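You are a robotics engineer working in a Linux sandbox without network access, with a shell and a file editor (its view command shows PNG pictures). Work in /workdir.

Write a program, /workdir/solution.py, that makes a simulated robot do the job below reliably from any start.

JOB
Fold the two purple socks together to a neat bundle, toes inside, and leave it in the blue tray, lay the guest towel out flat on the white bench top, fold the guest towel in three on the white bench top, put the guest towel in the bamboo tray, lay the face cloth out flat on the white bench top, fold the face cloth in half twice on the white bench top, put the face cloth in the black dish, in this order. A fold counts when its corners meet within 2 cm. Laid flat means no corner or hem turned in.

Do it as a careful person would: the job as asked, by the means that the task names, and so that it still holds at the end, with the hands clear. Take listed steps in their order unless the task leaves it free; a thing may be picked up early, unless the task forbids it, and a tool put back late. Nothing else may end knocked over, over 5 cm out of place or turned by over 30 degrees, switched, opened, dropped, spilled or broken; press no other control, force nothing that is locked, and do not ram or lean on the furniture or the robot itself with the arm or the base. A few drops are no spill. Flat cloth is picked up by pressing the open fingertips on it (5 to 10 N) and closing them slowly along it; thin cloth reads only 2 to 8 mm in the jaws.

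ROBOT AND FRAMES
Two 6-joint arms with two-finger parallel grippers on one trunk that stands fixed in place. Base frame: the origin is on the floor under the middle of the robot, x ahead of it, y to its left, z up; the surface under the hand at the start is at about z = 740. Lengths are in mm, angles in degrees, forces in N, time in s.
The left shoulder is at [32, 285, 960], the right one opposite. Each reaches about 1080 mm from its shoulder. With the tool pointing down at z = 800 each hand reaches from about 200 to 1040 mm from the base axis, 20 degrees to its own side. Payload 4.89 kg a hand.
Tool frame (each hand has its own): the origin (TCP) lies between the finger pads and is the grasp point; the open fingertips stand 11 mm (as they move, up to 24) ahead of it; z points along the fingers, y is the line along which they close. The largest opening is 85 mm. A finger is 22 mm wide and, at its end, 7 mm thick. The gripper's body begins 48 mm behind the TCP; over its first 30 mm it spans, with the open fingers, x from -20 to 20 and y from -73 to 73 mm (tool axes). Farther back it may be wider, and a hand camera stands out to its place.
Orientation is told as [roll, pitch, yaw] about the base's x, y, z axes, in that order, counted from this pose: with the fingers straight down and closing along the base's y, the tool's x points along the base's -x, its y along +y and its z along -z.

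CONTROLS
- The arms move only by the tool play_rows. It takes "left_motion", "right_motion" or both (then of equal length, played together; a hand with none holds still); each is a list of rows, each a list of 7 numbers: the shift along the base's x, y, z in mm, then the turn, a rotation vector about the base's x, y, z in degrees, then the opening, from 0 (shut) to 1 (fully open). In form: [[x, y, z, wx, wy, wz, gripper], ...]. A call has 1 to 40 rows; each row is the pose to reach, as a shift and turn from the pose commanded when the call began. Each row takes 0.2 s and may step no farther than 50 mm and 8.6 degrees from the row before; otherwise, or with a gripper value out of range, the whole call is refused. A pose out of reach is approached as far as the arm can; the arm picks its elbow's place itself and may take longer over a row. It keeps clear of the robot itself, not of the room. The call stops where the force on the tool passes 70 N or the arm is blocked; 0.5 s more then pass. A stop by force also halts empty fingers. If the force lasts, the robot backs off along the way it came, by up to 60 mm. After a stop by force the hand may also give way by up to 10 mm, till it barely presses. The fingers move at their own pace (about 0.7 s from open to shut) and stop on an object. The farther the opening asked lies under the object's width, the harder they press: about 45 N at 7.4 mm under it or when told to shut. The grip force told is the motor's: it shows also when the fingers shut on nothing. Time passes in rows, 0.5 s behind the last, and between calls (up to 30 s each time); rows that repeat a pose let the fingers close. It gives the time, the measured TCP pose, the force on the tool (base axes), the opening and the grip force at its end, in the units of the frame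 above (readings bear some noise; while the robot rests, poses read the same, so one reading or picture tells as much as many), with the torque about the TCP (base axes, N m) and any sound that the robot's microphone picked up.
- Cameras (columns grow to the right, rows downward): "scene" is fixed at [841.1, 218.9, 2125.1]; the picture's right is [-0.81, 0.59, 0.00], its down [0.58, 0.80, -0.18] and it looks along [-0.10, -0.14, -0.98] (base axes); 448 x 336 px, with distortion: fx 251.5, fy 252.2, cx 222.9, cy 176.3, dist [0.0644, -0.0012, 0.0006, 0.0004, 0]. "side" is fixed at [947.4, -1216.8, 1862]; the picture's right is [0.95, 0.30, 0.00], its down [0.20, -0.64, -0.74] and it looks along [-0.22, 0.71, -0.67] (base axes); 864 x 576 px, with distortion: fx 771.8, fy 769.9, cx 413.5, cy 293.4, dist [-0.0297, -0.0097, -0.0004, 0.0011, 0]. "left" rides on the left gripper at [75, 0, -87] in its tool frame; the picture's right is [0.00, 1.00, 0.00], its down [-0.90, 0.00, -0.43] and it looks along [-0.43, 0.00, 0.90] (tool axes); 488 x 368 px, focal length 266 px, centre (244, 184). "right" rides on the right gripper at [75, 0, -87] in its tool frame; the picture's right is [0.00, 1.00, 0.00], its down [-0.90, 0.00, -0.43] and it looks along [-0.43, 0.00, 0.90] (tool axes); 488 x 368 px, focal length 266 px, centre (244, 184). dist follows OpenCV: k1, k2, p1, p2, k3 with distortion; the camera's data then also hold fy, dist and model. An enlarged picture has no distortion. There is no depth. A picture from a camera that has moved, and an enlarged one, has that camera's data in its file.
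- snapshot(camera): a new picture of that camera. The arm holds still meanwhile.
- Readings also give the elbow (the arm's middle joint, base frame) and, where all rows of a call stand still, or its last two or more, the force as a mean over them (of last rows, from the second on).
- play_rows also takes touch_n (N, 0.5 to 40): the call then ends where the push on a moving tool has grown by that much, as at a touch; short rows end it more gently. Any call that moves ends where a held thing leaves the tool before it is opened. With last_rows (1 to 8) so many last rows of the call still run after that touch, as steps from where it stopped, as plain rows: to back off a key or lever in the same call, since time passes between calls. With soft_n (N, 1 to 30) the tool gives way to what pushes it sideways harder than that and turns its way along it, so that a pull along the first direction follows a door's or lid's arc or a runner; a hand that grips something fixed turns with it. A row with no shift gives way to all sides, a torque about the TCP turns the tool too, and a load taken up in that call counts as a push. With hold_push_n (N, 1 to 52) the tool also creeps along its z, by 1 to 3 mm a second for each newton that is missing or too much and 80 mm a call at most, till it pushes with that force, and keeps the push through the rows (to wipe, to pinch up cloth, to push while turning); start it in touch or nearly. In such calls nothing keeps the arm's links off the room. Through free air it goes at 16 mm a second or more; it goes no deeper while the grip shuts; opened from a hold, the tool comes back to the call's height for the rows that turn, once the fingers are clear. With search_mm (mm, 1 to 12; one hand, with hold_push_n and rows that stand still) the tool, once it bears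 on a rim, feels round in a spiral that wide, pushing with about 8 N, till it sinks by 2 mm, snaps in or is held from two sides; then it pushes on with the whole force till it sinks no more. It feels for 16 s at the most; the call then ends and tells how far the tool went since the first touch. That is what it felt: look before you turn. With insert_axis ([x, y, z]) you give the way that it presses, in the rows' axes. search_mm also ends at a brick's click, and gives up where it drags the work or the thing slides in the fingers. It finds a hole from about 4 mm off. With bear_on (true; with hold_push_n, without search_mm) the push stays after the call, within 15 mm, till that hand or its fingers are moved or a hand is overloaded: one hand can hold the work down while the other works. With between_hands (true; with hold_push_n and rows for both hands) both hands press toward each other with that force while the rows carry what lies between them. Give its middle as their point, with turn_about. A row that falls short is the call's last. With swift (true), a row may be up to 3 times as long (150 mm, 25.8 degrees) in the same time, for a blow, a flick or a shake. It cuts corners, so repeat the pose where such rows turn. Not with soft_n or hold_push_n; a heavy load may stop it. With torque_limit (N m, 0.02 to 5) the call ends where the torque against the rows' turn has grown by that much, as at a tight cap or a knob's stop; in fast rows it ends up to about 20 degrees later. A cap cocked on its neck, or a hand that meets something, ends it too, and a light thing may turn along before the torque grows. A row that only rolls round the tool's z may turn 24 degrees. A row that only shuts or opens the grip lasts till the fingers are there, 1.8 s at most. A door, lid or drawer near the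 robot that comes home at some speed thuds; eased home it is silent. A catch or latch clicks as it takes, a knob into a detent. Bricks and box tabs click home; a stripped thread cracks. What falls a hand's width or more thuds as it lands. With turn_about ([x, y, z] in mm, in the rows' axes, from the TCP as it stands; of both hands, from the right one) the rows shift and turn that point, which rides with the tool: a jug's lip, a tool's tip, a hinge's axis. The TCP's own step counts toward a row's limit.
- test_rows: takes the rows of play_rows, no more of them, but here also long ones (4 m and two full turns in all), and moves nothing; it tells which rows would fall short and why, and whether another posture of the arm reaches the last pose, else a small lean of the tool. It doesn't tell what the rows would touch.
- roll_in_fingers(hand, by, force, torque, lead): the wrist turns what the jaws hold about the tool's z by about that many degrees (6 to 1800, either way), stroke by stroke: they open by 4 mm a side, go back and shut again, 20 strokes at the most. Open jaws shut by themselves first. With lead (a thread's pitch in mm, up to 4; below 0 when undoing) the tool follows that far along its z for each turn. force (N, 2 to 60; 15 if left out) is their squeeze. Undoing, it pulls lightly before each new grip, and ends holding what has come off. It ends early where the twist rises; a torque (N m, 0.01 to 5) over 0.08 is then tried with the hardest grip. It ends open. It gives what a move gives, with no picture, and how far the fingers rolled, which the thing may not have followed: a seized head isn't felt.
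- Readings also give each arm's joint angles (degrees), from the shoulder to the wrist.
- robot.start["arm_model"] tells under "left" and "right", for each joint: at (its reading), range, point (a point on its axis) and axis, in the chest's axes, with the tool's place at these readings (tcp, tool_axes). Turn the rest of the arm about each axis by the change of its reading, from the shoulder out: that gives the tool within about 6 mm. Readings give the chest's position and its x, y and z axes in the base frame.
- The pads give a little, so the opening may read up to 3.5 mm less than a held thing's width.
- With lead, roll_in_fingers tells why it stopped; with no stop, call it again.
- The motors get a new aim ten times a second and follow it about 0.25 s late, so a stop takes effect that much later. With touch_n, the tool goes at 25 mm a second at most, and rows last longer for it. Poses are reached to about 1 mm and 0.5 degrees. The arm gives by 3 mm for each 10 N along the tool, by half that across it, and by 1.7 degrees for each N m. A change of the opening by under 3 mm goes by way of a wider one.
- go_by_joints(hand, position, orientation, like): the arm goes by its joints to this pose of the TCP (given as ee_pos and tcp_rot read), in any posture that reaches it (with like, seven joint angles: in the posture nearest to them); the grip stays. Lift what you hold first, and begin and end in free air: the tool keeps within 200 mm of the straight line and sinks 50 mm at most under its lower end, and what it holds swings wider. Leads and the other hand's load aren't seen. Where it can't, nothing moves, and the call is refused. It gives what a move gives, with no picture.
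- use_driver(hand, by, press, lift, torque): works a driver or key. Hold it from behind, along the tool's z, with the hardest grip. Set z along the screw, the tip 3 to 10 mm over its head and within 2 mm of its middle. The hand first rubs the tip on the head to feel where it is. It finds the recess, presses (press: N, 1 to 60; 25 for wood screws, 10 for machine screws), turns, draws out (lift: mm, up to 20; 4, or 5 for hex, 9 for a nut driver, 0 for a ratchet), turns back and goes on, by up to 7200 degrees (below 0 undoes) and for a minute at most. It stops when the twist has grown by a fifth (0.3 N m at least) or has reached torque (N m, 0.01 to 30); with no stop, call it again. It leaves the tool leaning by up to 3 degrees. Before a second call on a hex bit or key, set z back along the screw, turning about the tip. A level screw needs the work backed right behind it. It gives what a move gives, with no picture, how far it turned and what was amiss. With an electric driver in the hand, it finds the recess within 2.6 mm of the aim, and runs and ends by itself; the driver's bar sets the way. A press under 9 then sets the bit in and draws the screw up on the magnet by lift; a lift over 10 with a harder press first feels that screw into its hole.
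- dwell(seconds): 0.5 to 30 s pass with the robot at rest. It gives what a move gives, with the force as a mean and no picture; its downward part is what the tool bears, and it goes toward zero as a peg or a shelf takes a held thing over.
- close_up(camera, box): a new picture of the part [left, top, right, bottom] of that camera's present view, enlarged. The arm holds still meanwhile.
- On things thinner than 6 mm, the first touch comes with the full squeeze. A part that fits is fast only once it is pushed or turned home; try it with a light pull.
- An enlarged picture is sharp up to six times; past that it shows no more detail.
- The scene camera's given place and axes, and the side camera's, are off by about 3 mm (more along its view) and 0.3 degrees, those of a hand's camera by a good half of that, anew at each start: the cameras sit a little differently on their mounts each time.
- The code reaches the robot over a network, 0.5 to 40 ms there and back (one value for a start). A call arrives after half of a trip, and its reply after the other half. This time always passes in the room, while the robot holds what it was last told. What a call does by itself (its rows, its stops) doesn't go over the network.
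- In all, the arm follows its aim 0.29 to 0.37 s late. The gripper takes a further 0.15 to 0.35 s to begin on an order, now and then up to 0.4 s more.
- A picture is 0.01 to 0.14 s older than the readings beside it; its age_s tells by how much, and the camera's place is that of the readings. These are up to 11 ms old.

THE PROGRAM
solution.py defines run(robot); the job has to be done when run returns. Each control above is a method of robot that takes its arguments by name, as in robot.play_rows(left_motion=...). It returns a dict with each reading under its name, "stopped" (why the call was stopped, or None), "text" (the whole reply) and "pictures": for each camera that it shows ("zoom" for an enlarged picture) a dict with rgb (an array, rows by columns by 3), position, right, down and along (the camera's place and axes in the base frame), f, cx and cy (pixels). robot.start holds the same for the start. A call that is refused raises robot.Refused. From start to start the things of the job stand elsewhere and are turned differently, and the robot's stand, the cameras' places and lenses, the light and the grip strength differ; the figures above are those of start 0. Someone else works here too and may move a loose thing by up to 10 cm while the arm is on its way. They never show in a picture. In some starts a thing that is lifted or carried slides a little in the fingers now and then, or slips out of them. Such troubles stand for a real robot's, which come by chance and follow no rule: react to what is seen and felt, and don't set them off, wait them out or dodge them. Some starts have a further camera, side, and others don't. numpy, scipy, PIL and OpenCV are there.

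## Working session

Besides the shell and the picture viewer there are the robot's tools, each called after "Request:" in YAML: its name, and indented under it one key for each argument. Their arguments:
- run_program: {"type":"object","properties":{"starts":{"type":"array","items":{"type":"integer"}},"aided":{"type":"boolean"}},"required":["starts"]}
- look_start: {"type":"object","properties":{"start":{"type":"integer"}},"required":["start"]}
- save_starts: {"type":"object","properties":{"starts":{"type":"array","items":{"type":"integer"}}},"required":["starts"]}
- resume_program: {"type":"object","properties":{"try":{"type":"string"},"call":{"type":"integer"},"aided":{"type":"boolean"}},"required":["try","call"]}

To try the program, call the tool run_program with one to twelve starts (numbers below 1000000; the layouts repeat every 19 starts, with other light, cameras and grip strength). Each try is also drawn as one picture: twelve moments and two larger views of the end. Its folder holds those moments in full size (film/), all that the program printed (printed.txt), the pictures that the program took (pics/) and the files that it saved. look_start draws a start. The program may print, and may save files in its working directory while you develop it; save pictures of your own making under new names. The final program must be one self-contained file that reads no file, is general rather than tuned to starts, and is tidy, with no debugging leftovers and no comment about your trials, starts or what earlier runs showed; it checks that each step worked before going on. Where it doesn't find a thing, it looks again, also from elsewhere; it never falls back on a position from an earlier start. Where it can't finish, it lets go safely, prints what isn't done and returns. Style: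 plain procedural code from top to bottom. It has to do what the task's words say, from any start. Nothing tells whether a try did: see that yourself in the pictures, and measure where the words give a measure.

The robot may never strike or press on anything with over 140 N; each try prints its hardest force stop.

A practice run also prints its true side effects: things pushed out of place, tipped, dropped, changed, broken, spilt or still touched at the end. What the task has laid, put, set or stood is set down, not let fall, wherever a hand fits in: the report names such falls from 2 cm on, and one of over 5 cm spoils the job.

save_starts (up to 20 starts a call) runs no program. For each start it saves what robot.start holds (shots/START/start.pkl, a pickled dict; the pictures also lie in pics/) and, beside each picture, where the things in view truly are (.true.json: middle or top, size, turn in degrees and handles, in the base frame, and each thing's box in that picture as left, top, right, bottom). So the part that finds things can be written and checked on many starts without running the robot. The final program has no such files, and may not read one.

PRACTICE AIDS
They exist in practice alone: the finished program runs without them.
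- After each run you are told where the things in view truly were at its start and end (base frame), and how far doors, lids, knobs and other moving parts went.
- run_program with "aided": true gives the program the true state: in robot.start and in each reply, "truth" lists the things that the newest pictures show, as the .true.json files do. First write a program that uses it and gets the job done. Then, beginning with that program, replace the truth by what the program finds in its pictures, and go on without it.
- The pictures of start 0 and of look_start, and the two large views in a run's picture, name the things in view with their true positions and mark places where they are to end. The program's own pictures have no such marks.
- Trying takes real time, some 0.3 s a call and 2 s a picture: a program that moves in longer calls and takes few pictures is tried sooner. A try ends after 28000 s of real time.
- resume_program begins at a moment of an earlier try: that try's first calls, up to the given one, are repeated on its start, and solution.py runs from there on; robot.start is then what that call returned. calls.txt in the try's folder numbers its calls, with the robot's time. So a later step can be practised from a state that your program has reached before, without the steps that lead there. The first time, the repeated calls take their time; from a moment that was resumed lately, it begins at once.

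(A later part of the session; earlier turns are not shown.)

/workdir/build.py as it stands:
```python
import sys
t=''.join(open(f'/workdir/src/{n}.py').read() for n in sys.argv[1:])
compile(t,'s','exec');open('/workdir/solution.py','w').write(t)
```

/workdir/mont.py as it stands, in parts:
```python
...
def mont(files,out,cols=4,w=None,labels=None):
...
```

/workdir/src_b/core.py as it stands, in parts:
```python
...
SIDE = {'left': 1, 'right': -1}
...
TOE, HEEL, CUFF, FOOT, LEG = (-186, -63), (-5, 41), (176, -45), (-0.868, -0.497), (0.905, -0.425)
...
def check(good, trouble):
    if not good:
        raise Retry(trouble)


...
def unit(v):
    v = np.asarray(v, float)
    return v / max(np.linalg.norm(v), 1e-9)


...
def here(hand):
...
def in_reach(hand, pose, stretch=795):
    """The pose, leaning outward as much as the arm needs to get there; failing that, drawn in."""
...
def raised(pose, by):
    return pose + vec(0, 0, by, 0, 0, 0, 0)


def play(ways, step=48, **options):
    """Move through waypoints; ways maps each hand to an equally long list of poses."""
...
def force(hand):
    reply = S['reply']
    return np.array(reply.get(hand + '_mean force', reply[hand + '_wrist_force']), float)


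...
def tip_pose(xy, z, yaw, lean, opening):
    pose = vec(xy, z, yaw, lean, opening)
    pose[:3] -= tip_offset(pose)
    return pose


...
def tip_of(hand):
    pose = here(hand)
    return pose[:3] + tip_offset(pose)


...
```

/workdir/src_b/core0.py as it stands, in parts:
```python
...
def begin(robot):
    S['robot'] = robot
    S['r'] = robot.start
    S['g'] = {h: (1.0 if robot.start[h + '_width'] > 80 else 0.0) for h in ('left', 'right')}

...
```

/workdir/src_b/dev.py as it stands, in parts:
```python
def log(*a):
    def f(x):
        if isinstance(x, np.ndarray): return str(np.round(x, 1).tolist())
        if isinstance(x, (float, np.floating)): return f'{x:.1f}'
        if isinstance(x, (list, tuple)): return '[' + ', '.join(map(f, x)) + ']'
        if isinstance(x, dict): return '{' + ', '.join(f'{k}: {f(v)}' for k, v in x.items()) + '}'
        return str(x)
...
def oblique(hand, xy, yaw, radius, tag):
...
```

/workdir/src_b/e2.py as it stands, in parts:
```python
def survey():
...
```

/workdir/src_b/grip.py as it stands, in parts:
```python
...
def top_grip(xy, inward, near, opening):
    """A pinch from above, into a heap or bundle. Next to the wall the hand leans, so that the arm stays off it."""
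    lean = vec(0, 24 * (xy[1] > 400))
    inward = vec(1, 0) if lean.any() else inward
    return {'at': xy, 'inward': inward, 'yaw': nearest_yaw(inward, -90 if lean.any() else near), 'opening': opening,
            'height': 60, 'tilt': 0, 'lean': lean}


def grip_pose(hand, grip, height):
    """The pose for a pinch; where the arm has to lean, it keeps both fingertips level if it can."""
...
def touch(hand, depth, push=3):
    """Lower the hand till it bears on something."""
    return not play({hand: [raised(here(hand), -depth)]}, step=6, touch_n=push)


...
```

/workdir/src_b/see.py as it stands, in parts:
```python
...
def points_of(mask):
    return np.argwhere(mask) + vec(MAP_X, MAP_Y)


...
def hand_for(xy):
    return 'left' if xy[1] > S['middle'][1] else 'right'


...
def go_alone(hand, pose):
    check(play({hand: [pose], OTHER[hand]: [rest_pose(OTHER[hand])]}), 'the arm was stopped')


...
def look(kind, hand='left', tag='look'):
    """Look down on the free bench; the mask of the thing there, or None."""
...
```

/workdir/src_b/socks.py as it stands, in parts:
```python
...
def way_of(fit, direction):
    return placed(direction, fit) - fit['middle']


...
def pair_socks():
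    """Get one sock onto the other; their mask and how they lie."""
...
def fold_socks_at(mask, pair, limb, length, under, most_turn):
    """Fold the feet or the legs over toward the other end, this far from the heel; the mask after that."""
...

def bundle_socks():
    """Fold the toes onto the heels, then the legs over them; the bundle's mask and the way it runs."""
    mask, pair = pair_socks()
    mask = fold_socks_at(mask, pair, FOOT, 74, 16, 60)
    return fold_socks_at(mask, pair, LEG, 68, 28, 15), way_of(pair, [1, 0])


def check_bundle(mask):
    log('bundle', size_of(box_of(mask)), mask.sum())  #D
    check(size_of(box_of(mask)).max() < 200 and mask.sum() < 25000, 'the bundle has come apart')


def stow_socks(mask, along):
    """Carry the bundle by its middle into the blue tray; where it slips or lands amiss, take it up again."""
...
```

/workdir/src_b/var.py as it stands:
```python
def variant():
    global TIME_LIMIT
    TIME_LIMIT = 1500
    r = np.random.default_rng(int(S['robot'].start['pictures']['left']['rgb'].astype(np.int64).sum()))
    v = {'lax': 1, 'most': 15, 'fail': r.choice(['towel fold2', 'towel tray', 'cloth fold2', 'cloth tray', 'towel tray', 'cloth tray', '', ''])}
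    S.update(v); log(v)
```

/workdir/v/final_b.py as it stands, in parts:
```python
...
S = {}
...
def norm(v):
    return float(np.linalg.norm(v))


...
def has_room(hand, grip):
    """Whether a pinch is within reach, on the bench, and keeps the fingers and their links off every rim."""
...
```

Request:
resume_program:
  try: "021_start520"
  call: 43

```text
start 520: the program crashed; ended at 95 s after 5 calls; force stops 0; side effects: none; picture: runs/022_start520/film.png
truly, at the start (base frame, mm): sock tray top [694.0, 521.0, 745.0], turned -85.0 degrees; purple sock middle [880.0, 7.0, 742.0]; purple sock middle [717.0, 1.0, 743.0]; guest towel middle [854.0, -418.0, 777.0]; white bench top top [938.0, 33.0, 740.0], turned -90.0 degrees; bath tray top [951.0, 430.0, 745.0], turned -97.0 degrees; face cloth middle [972.0, -419.0, 767.0]; cloth dish top [708.0, 313.0, 745.0], turned -90.0 degrees; black dish middle [708.0, 313.0, 751.0], turned -90.0 degrees; brown laundry basket middle [895.0, -366.0, 772.0], turned -97.0 degrees; blue tray middle [694.0, 521.0, 756.0], turned -85.0 degrees
truly, at the end (base frame, mm): sock tray top [694.0, 521.0, 745.0], turned -85.0 degrees; purple sock middle [696.0, 518.0, 762.0]; purple sock middle [687.0, 516.0, 762.0]; guest towel middle [854.0, -418.0, 777.0]; white bench top top [938.0, 33.0, 740.0], turned -90.0 degrees; bath tray top [951.0, 430.0, 745.0], turned -97.0 degrees; face cloth middle [972.0, -419.0, 767.0]; cloth dish top [708.0, 313.0, 745.0], turned -90.0 degrees; brown laundry basket middle [895.0, -366.0, 772.0], turned -97.0 degrees
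truly, parts that move: room door lever turns from 0 (shut) to 40 (open) degrees: -0 at the start, -0 to -0 on the way, -0 at the end
Traceback (most recent call last):
  File "solution.py", line 1017, in run
    mid = points_of(mask).mean(0)
          ~~~~~~~~~^^^^^^
  File "solution.py", line 304, in points_of
    return np.argwhere(mask) + vec(MAP_X, MAP_Y)
           ~~~~~~~~~~~~~~~~~~^~~~~~~~~~~~~~~~~~~
ValueError: operands could not be broadcast together with shapes (0,0) (2,)
```

```bash
cd /workdir && sed -n 1,56p runs/020_start517/calls.txt | grep close_up
```

```text
6 5.8 s close_up
15 29.0 s close_up
23 47.5 s close_up
31 62.6 s close_up
39 78.2 s close_up
52 108.0 s close_up
```

Request:
resume_program:
  try: "021_start520"
  call: 33

```text
start 520: the program ran to its end; ended at 109 s after 30 calls; force stops 0; side effects: none; picture: runs/023_start520/film.png
truly, at the start (base frame, mm): sock tray top [694.0, 521.0, 745.0], turned -85.0 degrees; purple sock middle [880.0, 7.0, 742.0]; purple sock middle [717.0, 1.0, 743.0]; guest towel middle [854.0, -418.0, 777.0]; white bench top top [938.0, 33.0, 740.0], turned -90.0 degrees; bath tray top [951.0, 430.0, 745.0], turned -97.0 degrees; face cloth middle [972.0, -419.0, 767.0]; cloth dish top [708.0, 313.0, 745.0], turned -90.0 degrees; black dish middle [708.0, 313.0, 751.0], turned -90.0 degrees; brown laundry basket middle [895.0, -366.0, 772.0], turned -97.0 degrees; blue tray middle [694.0, 521.0, 756.0], turned -85.0 degrees
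truly, at the end (base frame, mm): sock tray top [694.0, 521.0, 745.0], turned -85.0 degrees; purple sock middle [912.0, -154.0, 756.0]; purple sock middle [904.0, -154.0, 754.0]; guest towel middle [854.0, -418.0, 777.0]; white bench top top [938.0, 33.0, 740.0], turned -90.0 degrees; bath tray top [951.0, 430.0, 745.0], turned -97.0 degrees; face cloth middle [972.0, -419.0, 767.0]; cloth dish top [708.0, 313.0, 745.0], turned -90.0 degrees; brown laundry basket middle [895.0, -366.0, 772.0], turned -97.0 degrees
truly, parts that move: room door lever turns from 0 (shut) to 40 (open) degrees: -0 at the start, -0 to -0 on the way, -0 at the end
```

```bash
cd /workdir && cat runs/023_start520/log.txt | tail -4; ls runs/023_start520; cat mont.py; cat > mk.py <<'E'
import sys,glob,cv2,re
from mont import mont
F=[f for a in sys.argv[3:] for f in sorted(glob.glob(a))]
F=[f for i,f in enumerate(F) if not (i+1<len(F) and F[i+1].split('_')[-1]==f.split('_')[-1] and F[i+1].split('/')[1]==f.split('/')[1])]
mont([cv2.imread(f) for f in F],sys.argv[1],int(sys.argv[2]),488,[f.split('start')[-1][:-4] for f in F])
E
python mk.py v/e6.png 3 'runs/023_start520/k*_[bao]*.png'
```

```text
66s/4: basket {middle: [891.0, -365.0], turn: -5.8, mirror: 1, share: 1.0}
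66s/4: front 576.0 gap [-199.0, 219.8]
79s/16: down [848.8, 16.8, 765.8] [0.1, -0.2, -0.2]
96s/42: down [874.0, -71.6, 760.1] [-0.0, -0.1, -0.1]
calls.txt
film
film.png
k001_survey.json
k001_survey.png
k002_survey.json
k002_survey.png
k003_wide.json
k003_wide.png
k004_before.json
k004_before.png
k005_obl0.json
k005_obl0.png
k006_wide.json
k006_wide.png
k007_after24.json
k007_after24.png
k008_obl24.json
k008_obl24.png
k009_wide.json
k009_wide.png
k010_after19.json
k010_after19.png
k011_obl19.json
k011_obl19.png
log.txt
pics
printed.txt
solution.py
import sys,cv2,numpy as np
def mont(files,out,cols=4,w=None,labels=None):
    ims=[cv2.imread(f) if isinstance(f,str) else f for f in files]
    if w is None: w=ims[0].shape[1]
    h=int(ims[0].shape[0]*w/ims[0].shape[1])
    o=[]
    for i,m in enumerate(ims):
        m=cv2.resize(m,(w,h),interpolation=cv2.INTER_AREA if m.shape[1]>w else cv2.INTER_CUBIC)
        t=labels[i] if labels else (files[i].split('/')[-1][:-4] if isinstance(files[i],str) else str(i))
        cv2.putText(m,t,(3,14),0,0.45,(0,0,0),3);cv2.putText(m,t,(3,14),0,0.45,(255,255,255),1)
        o.append(m)
    while len(o)%cols:o.append(np.zeros_like(o[0]))
    cv2.imwrite(out,np.vstack([np.hstack(o[i:i+cols]) for i in range(0,len(o),cols)]))
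if __name__=='__main__':
    mont(sys.argv[4:],sys.argv[1],int(sys.argv[2]),int(sys.argv[3]))
```

View /workdir/v/e6.png

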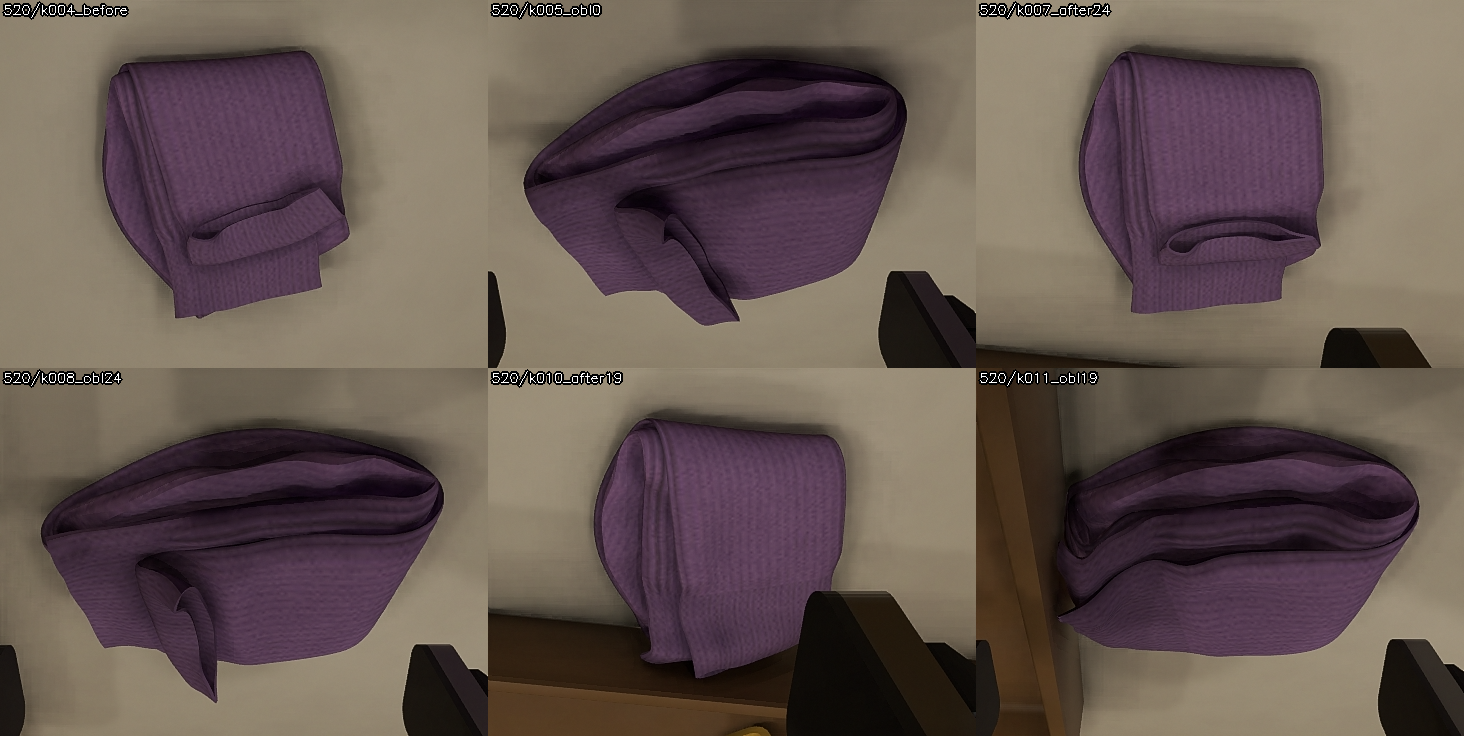

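```bash
cd /workdir && python - <<'E'
p='src/socks.py';t=open(p).read()
new='''def smooth_cuffs(mask, way):
    """Hold the bundle down with one finger while the other one, opening, strokes the cuffs flat; the mask after that."""
    middle = points_of(mask).mean(0)
    hand = hand_for(middle - way * 200)
    grip = dict(top_grip(middle - way * 22, way, -25 * SIDE[hand], 24), tilt=8)
    go_alone(hand, in_reach(hand, grip_pose(hand, grip, 130), 803))
    check(play({hand: [grip_pose(hand, grip, 36)]}) and touch(hand, 40, 2), 'the fingers felt nothing')
    now, tip = here(hand), tip_of(hand) + [0, 0, 0.3 * (force(hand)[2] - 2)]
    log('pin', hand, tip, force(hand), now)  #D
    stroke = [tip_pose(tip[:2] + way * (opening - grip['opening']) / 2, tip[2] + 0.01 * k, now[3], now[4:6], opening)
              for k, opening in enumerate(np.minimum(np.arange(grip['opening'], 100, 6), 85))]
    play({hand: stroke + [in_reach(hand, raised(stroke[-1], 70), 803)]}, 24)
    mask = look('sock', hand, tag='smooth')
    check(mask is not None, 'the socks are not on the bench')
    return mask


def bundle_socks():
    """Fold the toes onto the heels, then the legs over them; the bundle's mask and the way it runs."""
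    mask, pair = pair_socks()
    mask = fold_socks_at(mask, pair, FOOT, 74, 16, 60)
    mask = fold_socks_at(mask, pair, LEG, 68, 28, 15)
    along = way_of(pair, [1, 0])
    return smooth_cuffs(mask, -along), along
'''
a=t.index('def bundle_socks');b=t.index('\n\ndef check_bundle')
open(p,'w').write(t[:a]+new+t[b:])
E
cat > src/e6.py <<'E'

def run(robot):
    begin(robot); variant()
    way = unit([0.2, -0.98]) if here('left')[2] > here('right')[2] else unit([-0.2, 0.98])
    survey()
    mask = look('sock', tag='before')
    mask = smooth_cuffs(mask, way)
    oblique('left', points_of(mask).mean(0), 0, 90, 'obl')
    stow_socks(mask, -way)
E
python build.py head core see grip socks dev var0 e6
```

```text
(no output)
```

Request:
resume_program:
  try: "021_start520"
  call: 33

```text
start 520: the program ran to its end; ended at 119 s after 30 calls; force stops 0; side effects: none; picture: runs/024_start520/film.png
truly, at the start (base frame, mm): sock tray top [694.0, 521.0, 745.0], turned -85.0 degrees; purple sock middle [880.0, 7.0, 742.0]; purple sock middle [717.0, 1.0, 743.0]; guest towel middle [854.0, -418.0, 777.0]; white bench top top [938.0, 33.0, 740.0], turned -90.0 degrees; bath tray top [951.0, 430.0, 745.0], turned -97.0 degrees; face cloth middle [972.0, -419.0, 767.0]; cloth dish top [708.0, 313.0, 745.0], turned -90.0 degrees; black dish middle [708.0, 313.0, 751.0], turned -90.0 degrees; brown laundry basket middle [895.0, -366.0, 772.0], turned -97.0 degrees; blue tray middle [694.0, 521.0, 756.0], turned -85.0 degrees
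truly, at the end (base frame, mm): sock tray top [694.0, 521.0, 745.0], turned -85.0 degrees; purple sock middle [697.0, 522.0, 761.0]; purple sock middle [689.0, 520.0, 761.0]; guest towel middle [854.0, -418.0, 777.0]; white bench top top [938.0, 33.0, 740.0], turned -90.0 degrees; bath tray top [951.0, 430.0, 745.0], turned -97.0 degrees; face cloth middle [972.0, -419.0, 767.0]; cloth dish top [708.0, 313.0, 745.0], turned -90.0 degrees; blue tray middle [694.0, 521.0, 756.0], turned -85.0 degrees; brown laundry basket middle [895.0, -366.0, 772.0], turned -97.0 degrees; black dish middle [708.0, 313.0, 751.0], turned -90.0 degrees; room door lever middle [399.0, 672.0, 1021.0], turned to -0.0 degrees (shut 0.0, open 40.0); bamboo tray middle [951.0, 430.0, 753.0], turned -97.0 degrees
truly, parts that move: room door lever turns from 0 (shut) to 40 (open) degrees: -0 at the start, -0 to -0 on the way, -0 at the end
```

Request:
resume_program:
  try: "020_start517"
  call: 39

```text
start 517: the program ran to its end; ended at 136 s after 30 calls; force stops 0; side effects: none; picture: runs/025_start517/film.png
truly, at the start (base frame, mm): sock tray top [698.0, 517.0, 745.0], turned -84.0 degrees; purple sock middle [927.0, -27.0, 742.0]; purple sock middle [669.0, 11.0, 742.0]; guest towel middle [751.0, -444.0, 777.0]; white bench top top [938.0, 33.0, 740.0], turned -90.0 degrees; bath tray top [940.0, 401.0, 745.0], turned -88.0 degrees; face cloth middle [867.0, -424.0, 767.0]; cloth dish top [708.0, 313.0, 745.0], turned -90.0 degrees; brown laundry basket middle [782.0, -386.0, 772.0], turned -87.0 degrees; black dish middle [708.0, 313.0, 751.0], turned -90.0 degrees
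truly, at the end (base frame, mm): sock tray top [698.0, 517.0, 745.0], turned -84.0 degrees; purple sock middle [710.0, 513.0, 763.0]; purple sock middle [702.0, 510.0, 762.0]; guest towel middle [750.0, -445.0, 777.0]; white bench top top [938.0, 33.0, 740.0], turned -90.0 degrees; bath tray top [940.0, 401.0, 745.0], turned -88.0 degrees; face cloth middle [866.0, -425.0, 767.0]; cloth dish top [708.0, 313.0, 745.0], turned -90.0 degrees; brown laundry basket middle [781.0, -387.0, 772.0], turned -87.0 degrees; blue tray middle [698.0, 517.0, 756.0], turned -84.0 degrees; black dish middle [708.0, 313.0, 751.0], turned -90.0 degrees; room door lever middle [399.0, 672.0, 1021.0], turned to -0.0 degrees (shut 0.0, open 40.0); bamboo tray middle [940.0, 401.0, 753.0], turned -88.0 degrees
truly, parts that move: room door lever turns from 0 (shut) to 40 (open) degrees: -0 at the start, -0 to -0 on the way, -0 at the end
```

```bash
cd /workdir; grep -h pin runs/024*/log.txt runs/025*/log.txt; python mk.py v/e6.png 4 'runs/024_start520/k*_before.png' 'runs/024_start520/k*_smooth.png' 'runs/024_start520/k*_[ot]*.png' 'runs/025_start517/k*_before.png' 'runs/025_start517/k*_smooth.png' 'runs/025_start517/k*_[ot]*.png'
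```

```text
76s/22: pin left [854.5, 5.7, 754.4] [0.1, -0.4, 2.1] [853.9, 9.0, 780.1, 11.7, 1.5, -8.0, 24.0]
92s/29: pin right [942.6, 0.7, 756.6] [-0.1, -0.7, 1.9] [938.1, -3.6, 783.8, 11.3, 11.0, 10.6, 24.0]
```

View /workdir/v/e6.png

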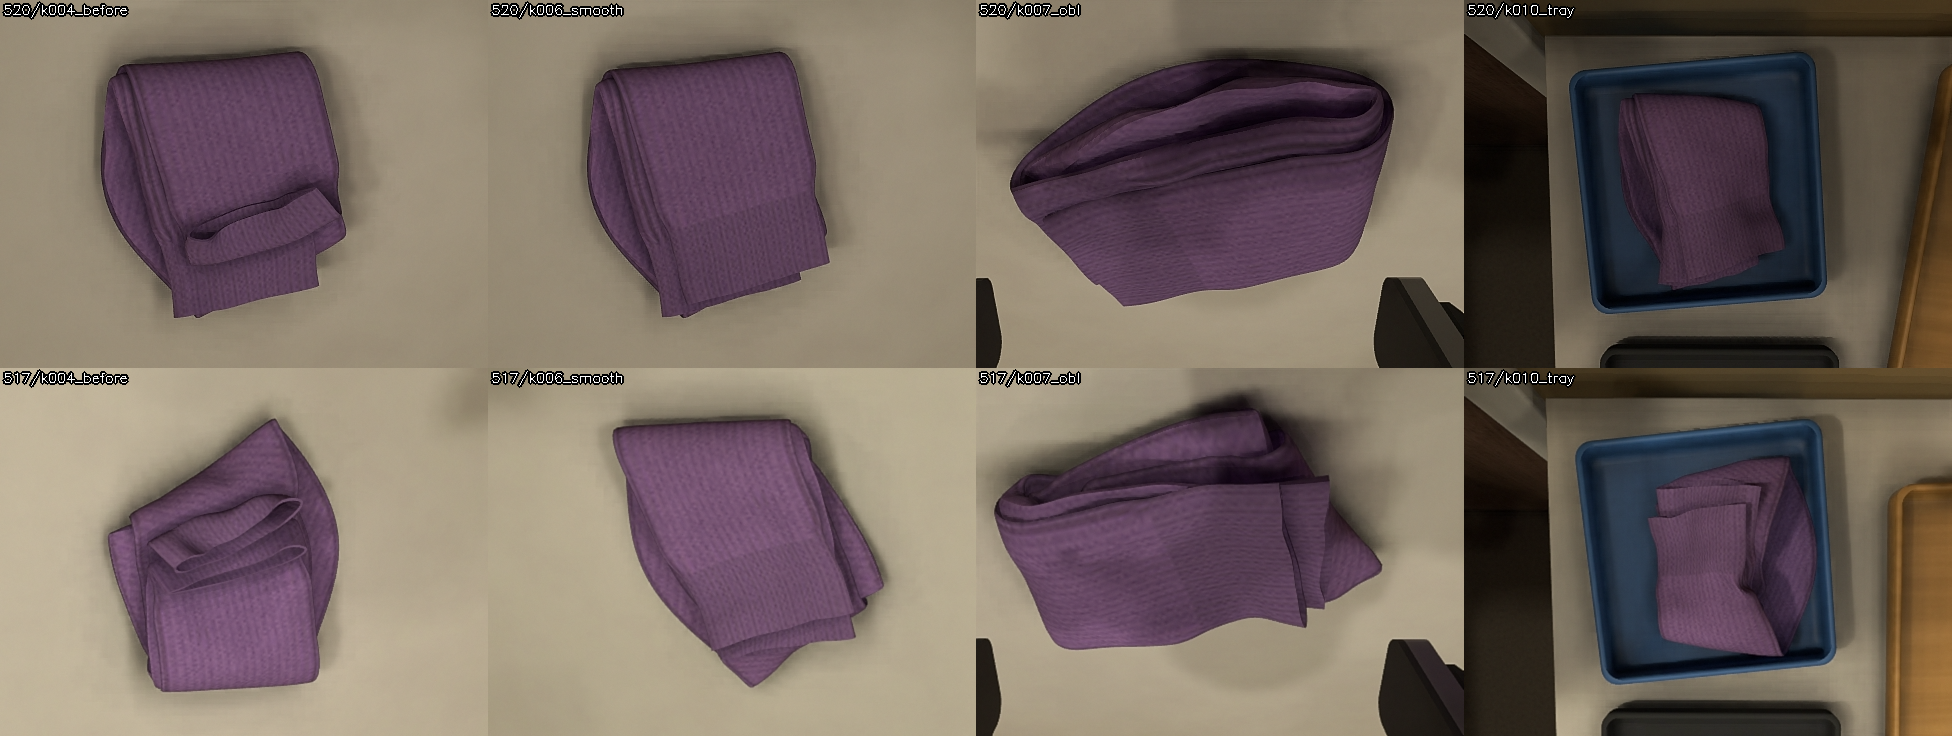

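```bash
cd /workdir && python - <<'E'
p='src/socks.py';t=open(p).read()
new='''def smooth_cuffs(mask, way):
    """Hold the bundle down with one finger while the other one, opening, strokes the cuffs flat; the mask after that."""
    for _ in range(2):
        middle = points_of(mask).mean(0)
        hand = hand_for(middle - way * 200)
        grip = dict(top_grip(middle - way * 22, way, -25 * SIDE[hand], 24), tilt=8)
        if not has_room(hand, dict(grip, at=middle + way * 8, opening=85)):
            break
        go_alone(hand, in_reach(hand, grip_pose(hand, grip, 130), 803))
        if play({hand: [grip_pose(hand, grip, 36)]}) and touch(hand, 40, 2):
            now, tip = here(hand), tip_of(hand) + [0, 0, 0.3 * (force(hand)[2] - 2)]
            log('pin', hand, tip, force(hand), now)  #D
            openings = np.minimum(np.arange(grip['opening'], 100, 6), 85)
            play({hand: [tip_pose(tip[:2] + way * (opening - openings[0]) / 2, tip[2] + 0.01 * k, now[3], now[4:6], opening)
                         for k, opening in enumerate(openings)]})
        play({hand: [in_reach(hand, raised(here(hand), 70), 803)]}, 24)
        mask = look('sock', hand, tag='smooth')
        check(mask is not None, 'the socks are not on the bench')
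        if norm(points_of(mask).mean(0) - middle) < 25:
            break
    return mask
'''
a=t.index('def smooth_cuffs');b=t.index('\n\ndef bundle_socks')
open(p,'w').write(t[:a]+new+t[b:])
E
python final.py && cp solution.py v/final_c.py && md5sum solution.py && diff v/final_b.py solution.py; python -m pyflakes solution.py 2>&1 | head; grep -n "open(\|imwrite\|truth\|#D" solution.py; echo "used starts:"; ls runs | sed 's/.*start//' | sort -nu | tr '\n' ' '; echo; ls shots | sort -n | tr '\n' ' '
python - <<'E'
import numpy as np
g={};exec(open('/workdir/solution.py').read(),g);S=g['S'];v=g['vec']
S.update(top=740.,front=576.,middle=v(753,10),shoulder={h:v(60,420*g['SIDE'][h],960) for h in g['HANDS']})
for n,m in (('basket',(800,-382)),('blue tray',(705,518)),('bamboo tray',(940,405)),('black dish',(708,313))):S[n]=dict(middle=v(*m),turn=0,mirror=1)
print()
for x in (630,660,700,760,870,920,950,970,990):
    r=''
    for y in (-50,-20,10,40):
        for w in (1,-1):
            way=g['unit']([0.15,w]);m=v(x,y);h=g['hand_for'](m-way*200);gr=dict(g['top_grip'](m-way*22,way,-25*g['SIDE'][h],24),tilt=8)
            r+='+' if g['has_room'](h,dict(gr,at=m+way*8,opening=85)) else '-'
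    print(x,r)
E
```

```text
25b5c473454f4f073270171f8080e553  solution.py
884a885,906
> def smooth_cuffs(mask, way):
>     """Hold the bundle down with one finger while the other one, opening, strokes the cuffs flat; the mask after that."""
>     for _ in range(2):
>         middle = points_of(mask).mean(0)
>         hand = hand_for(middle - way * 200)
>         grip = dict(top_grip(middle - way * 22, way, -25 * SIDE[hand], 24), tilt=8)
>         if not has_room(hand, dict(grip, at=middle + way * 8, opening=85)):
>             break
>         go_alone(hand, in_reach(hand, grip_pose(hand, grip, 130), 803))
>         if play({hand: [grip_pose(hand, grip, 36)]}) and touch(hand, 40, 2):
>             now, tip = here(hand), tip_of(hand) + [0, 0, 0.3 * (force(hand)[2] - 2)]
>             openings = np.minimum(np.arange(grip['opening'], 100, 6), 85)
>             play({hand: [tip_pose(tip[:2] + way * (opening - openings[0]) / 2, tip[2] + 0.01 * k, now[3], now[4:6], opening)
>                          for k, opening in enumerate(openings)]})
>         play({hand: [in_reach(hand, raised(here(hand), 70), 803)]}, 24)
>         mask = look('sock', hand)
>         check(mask is not None, 'the socks are not on the bench')
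>         if norm(points_of(mask).mean(0) - middle) < 25:
>             break
>     return mask
> 
> 
889c911,913
<     return fold_socks_at(mask, pair, LEG, 68, 28, 15), way_of(pair, [1, 0])
---
>     mask = fold_socks_at(mask, pair, LEG, 68, 28, 15)
>     along = way_of(pair, [1, 0])
>     return smooth_cuffs(mask, -along), along
python3.13: No module named pyflakes
used starts:
0 1 2 3 4 5 6 7 8 9 10 11 12 13 16 17 95 96 97 98 99 100 101 102 103 104 105 106 107 108 109 110 111 112 113 200 201 202 203 204 205 206 207 208 209 210 211 212 213 214 215 216 217 218 219 220 221 222 223 300 301 302 303 304 305 306 307 308 309 310 311 407 408 409 410 411 412 413 414 415 416 417 418 419 420 421 422 423 424 425 426 427 428 429 430 439 440 441 507 508 509 510 511 512 513 514 515 516 517 518 519 520 521 522 523 524 525 
0 1 2 3 4 5 6 7 8 9 10 11 12 13 14 15 16 17 18 
630 ++++++++
660 ++++++++
700 ++++++++
760 ++++++++
870 ++++++++
920 ++++++++
950 +-++++-+
970 +-+--+-+
990 +-------
```

```bash
cd /workdir && sed -i 's/hand = hand_for(middle - way \* 200)/hand = hand_for(middle)/' src/socks.py && python final.py && cp solution.py v/final_c.py && md5sum solution.py && sed -n 885,914p solution.py
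```

```text
89925243698979b64ad7655ca73ce1a7  solution.py
def smooth_cuffs(mask, way):
    """Hold the bundle down with one finger while the other one, opening, strokes the cuffs flat; the mask after that."""
    for _ in range(2):
        middle = points_of(mask).mean(0)
        hand = hand_for(middle)
        grip = dict(top_grip(middle - way * 22, way, -25 * SIDE[hand], 24), tilt=8)
        if not has_room(hand, dict(grip, at=middle + way * 8, opening=85)):
            break
        go_alone(hand, in_reach(hand, grip_pose(hand, grip, 130), 803))
        if play({hand: [grip_pose(hand, grip, 36)]}) and touch(hand, 40, 2):
            now, tip = here(hand), tip_of(hand) + [0, 0, 0.3 * (force(hand)[2] - 2)]
            openings = np.minimum(np.arange(grip['opening'], 100, 6), 85)
            play({hand: [tip_pose(tip[:2] + way * (opening - openings[0]) / 2, tip[2] + 0.01 * k, now[3], now[4:6], opening)
                         for k, opening in enumerate(openings)]})
        play({hand: [in_reach(hand, raised(here(hand), 70), 803)]}, 24)
        mask = look('sock', hand)
        check(mask is not None, 'the socks are not on the bench')
        if norm(points_of(mask).mean(0) - middle) < 25:
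            break
    return mask


def bundle_socks():
    """Fold the toes onto the heels, then the legs over them; the bundle's mask and the way it runs."""
    mask, pair = pair_socks()
    mask = fold_socks_at(mask, pair, FOOT, 74, 16, 60)
    mask = fold_socks_at(mask, pair, LEG, 68, 28, 15)
    along = way_of(pair, [1, 0])
    return smooth_cuffs(mask, -along), along
```

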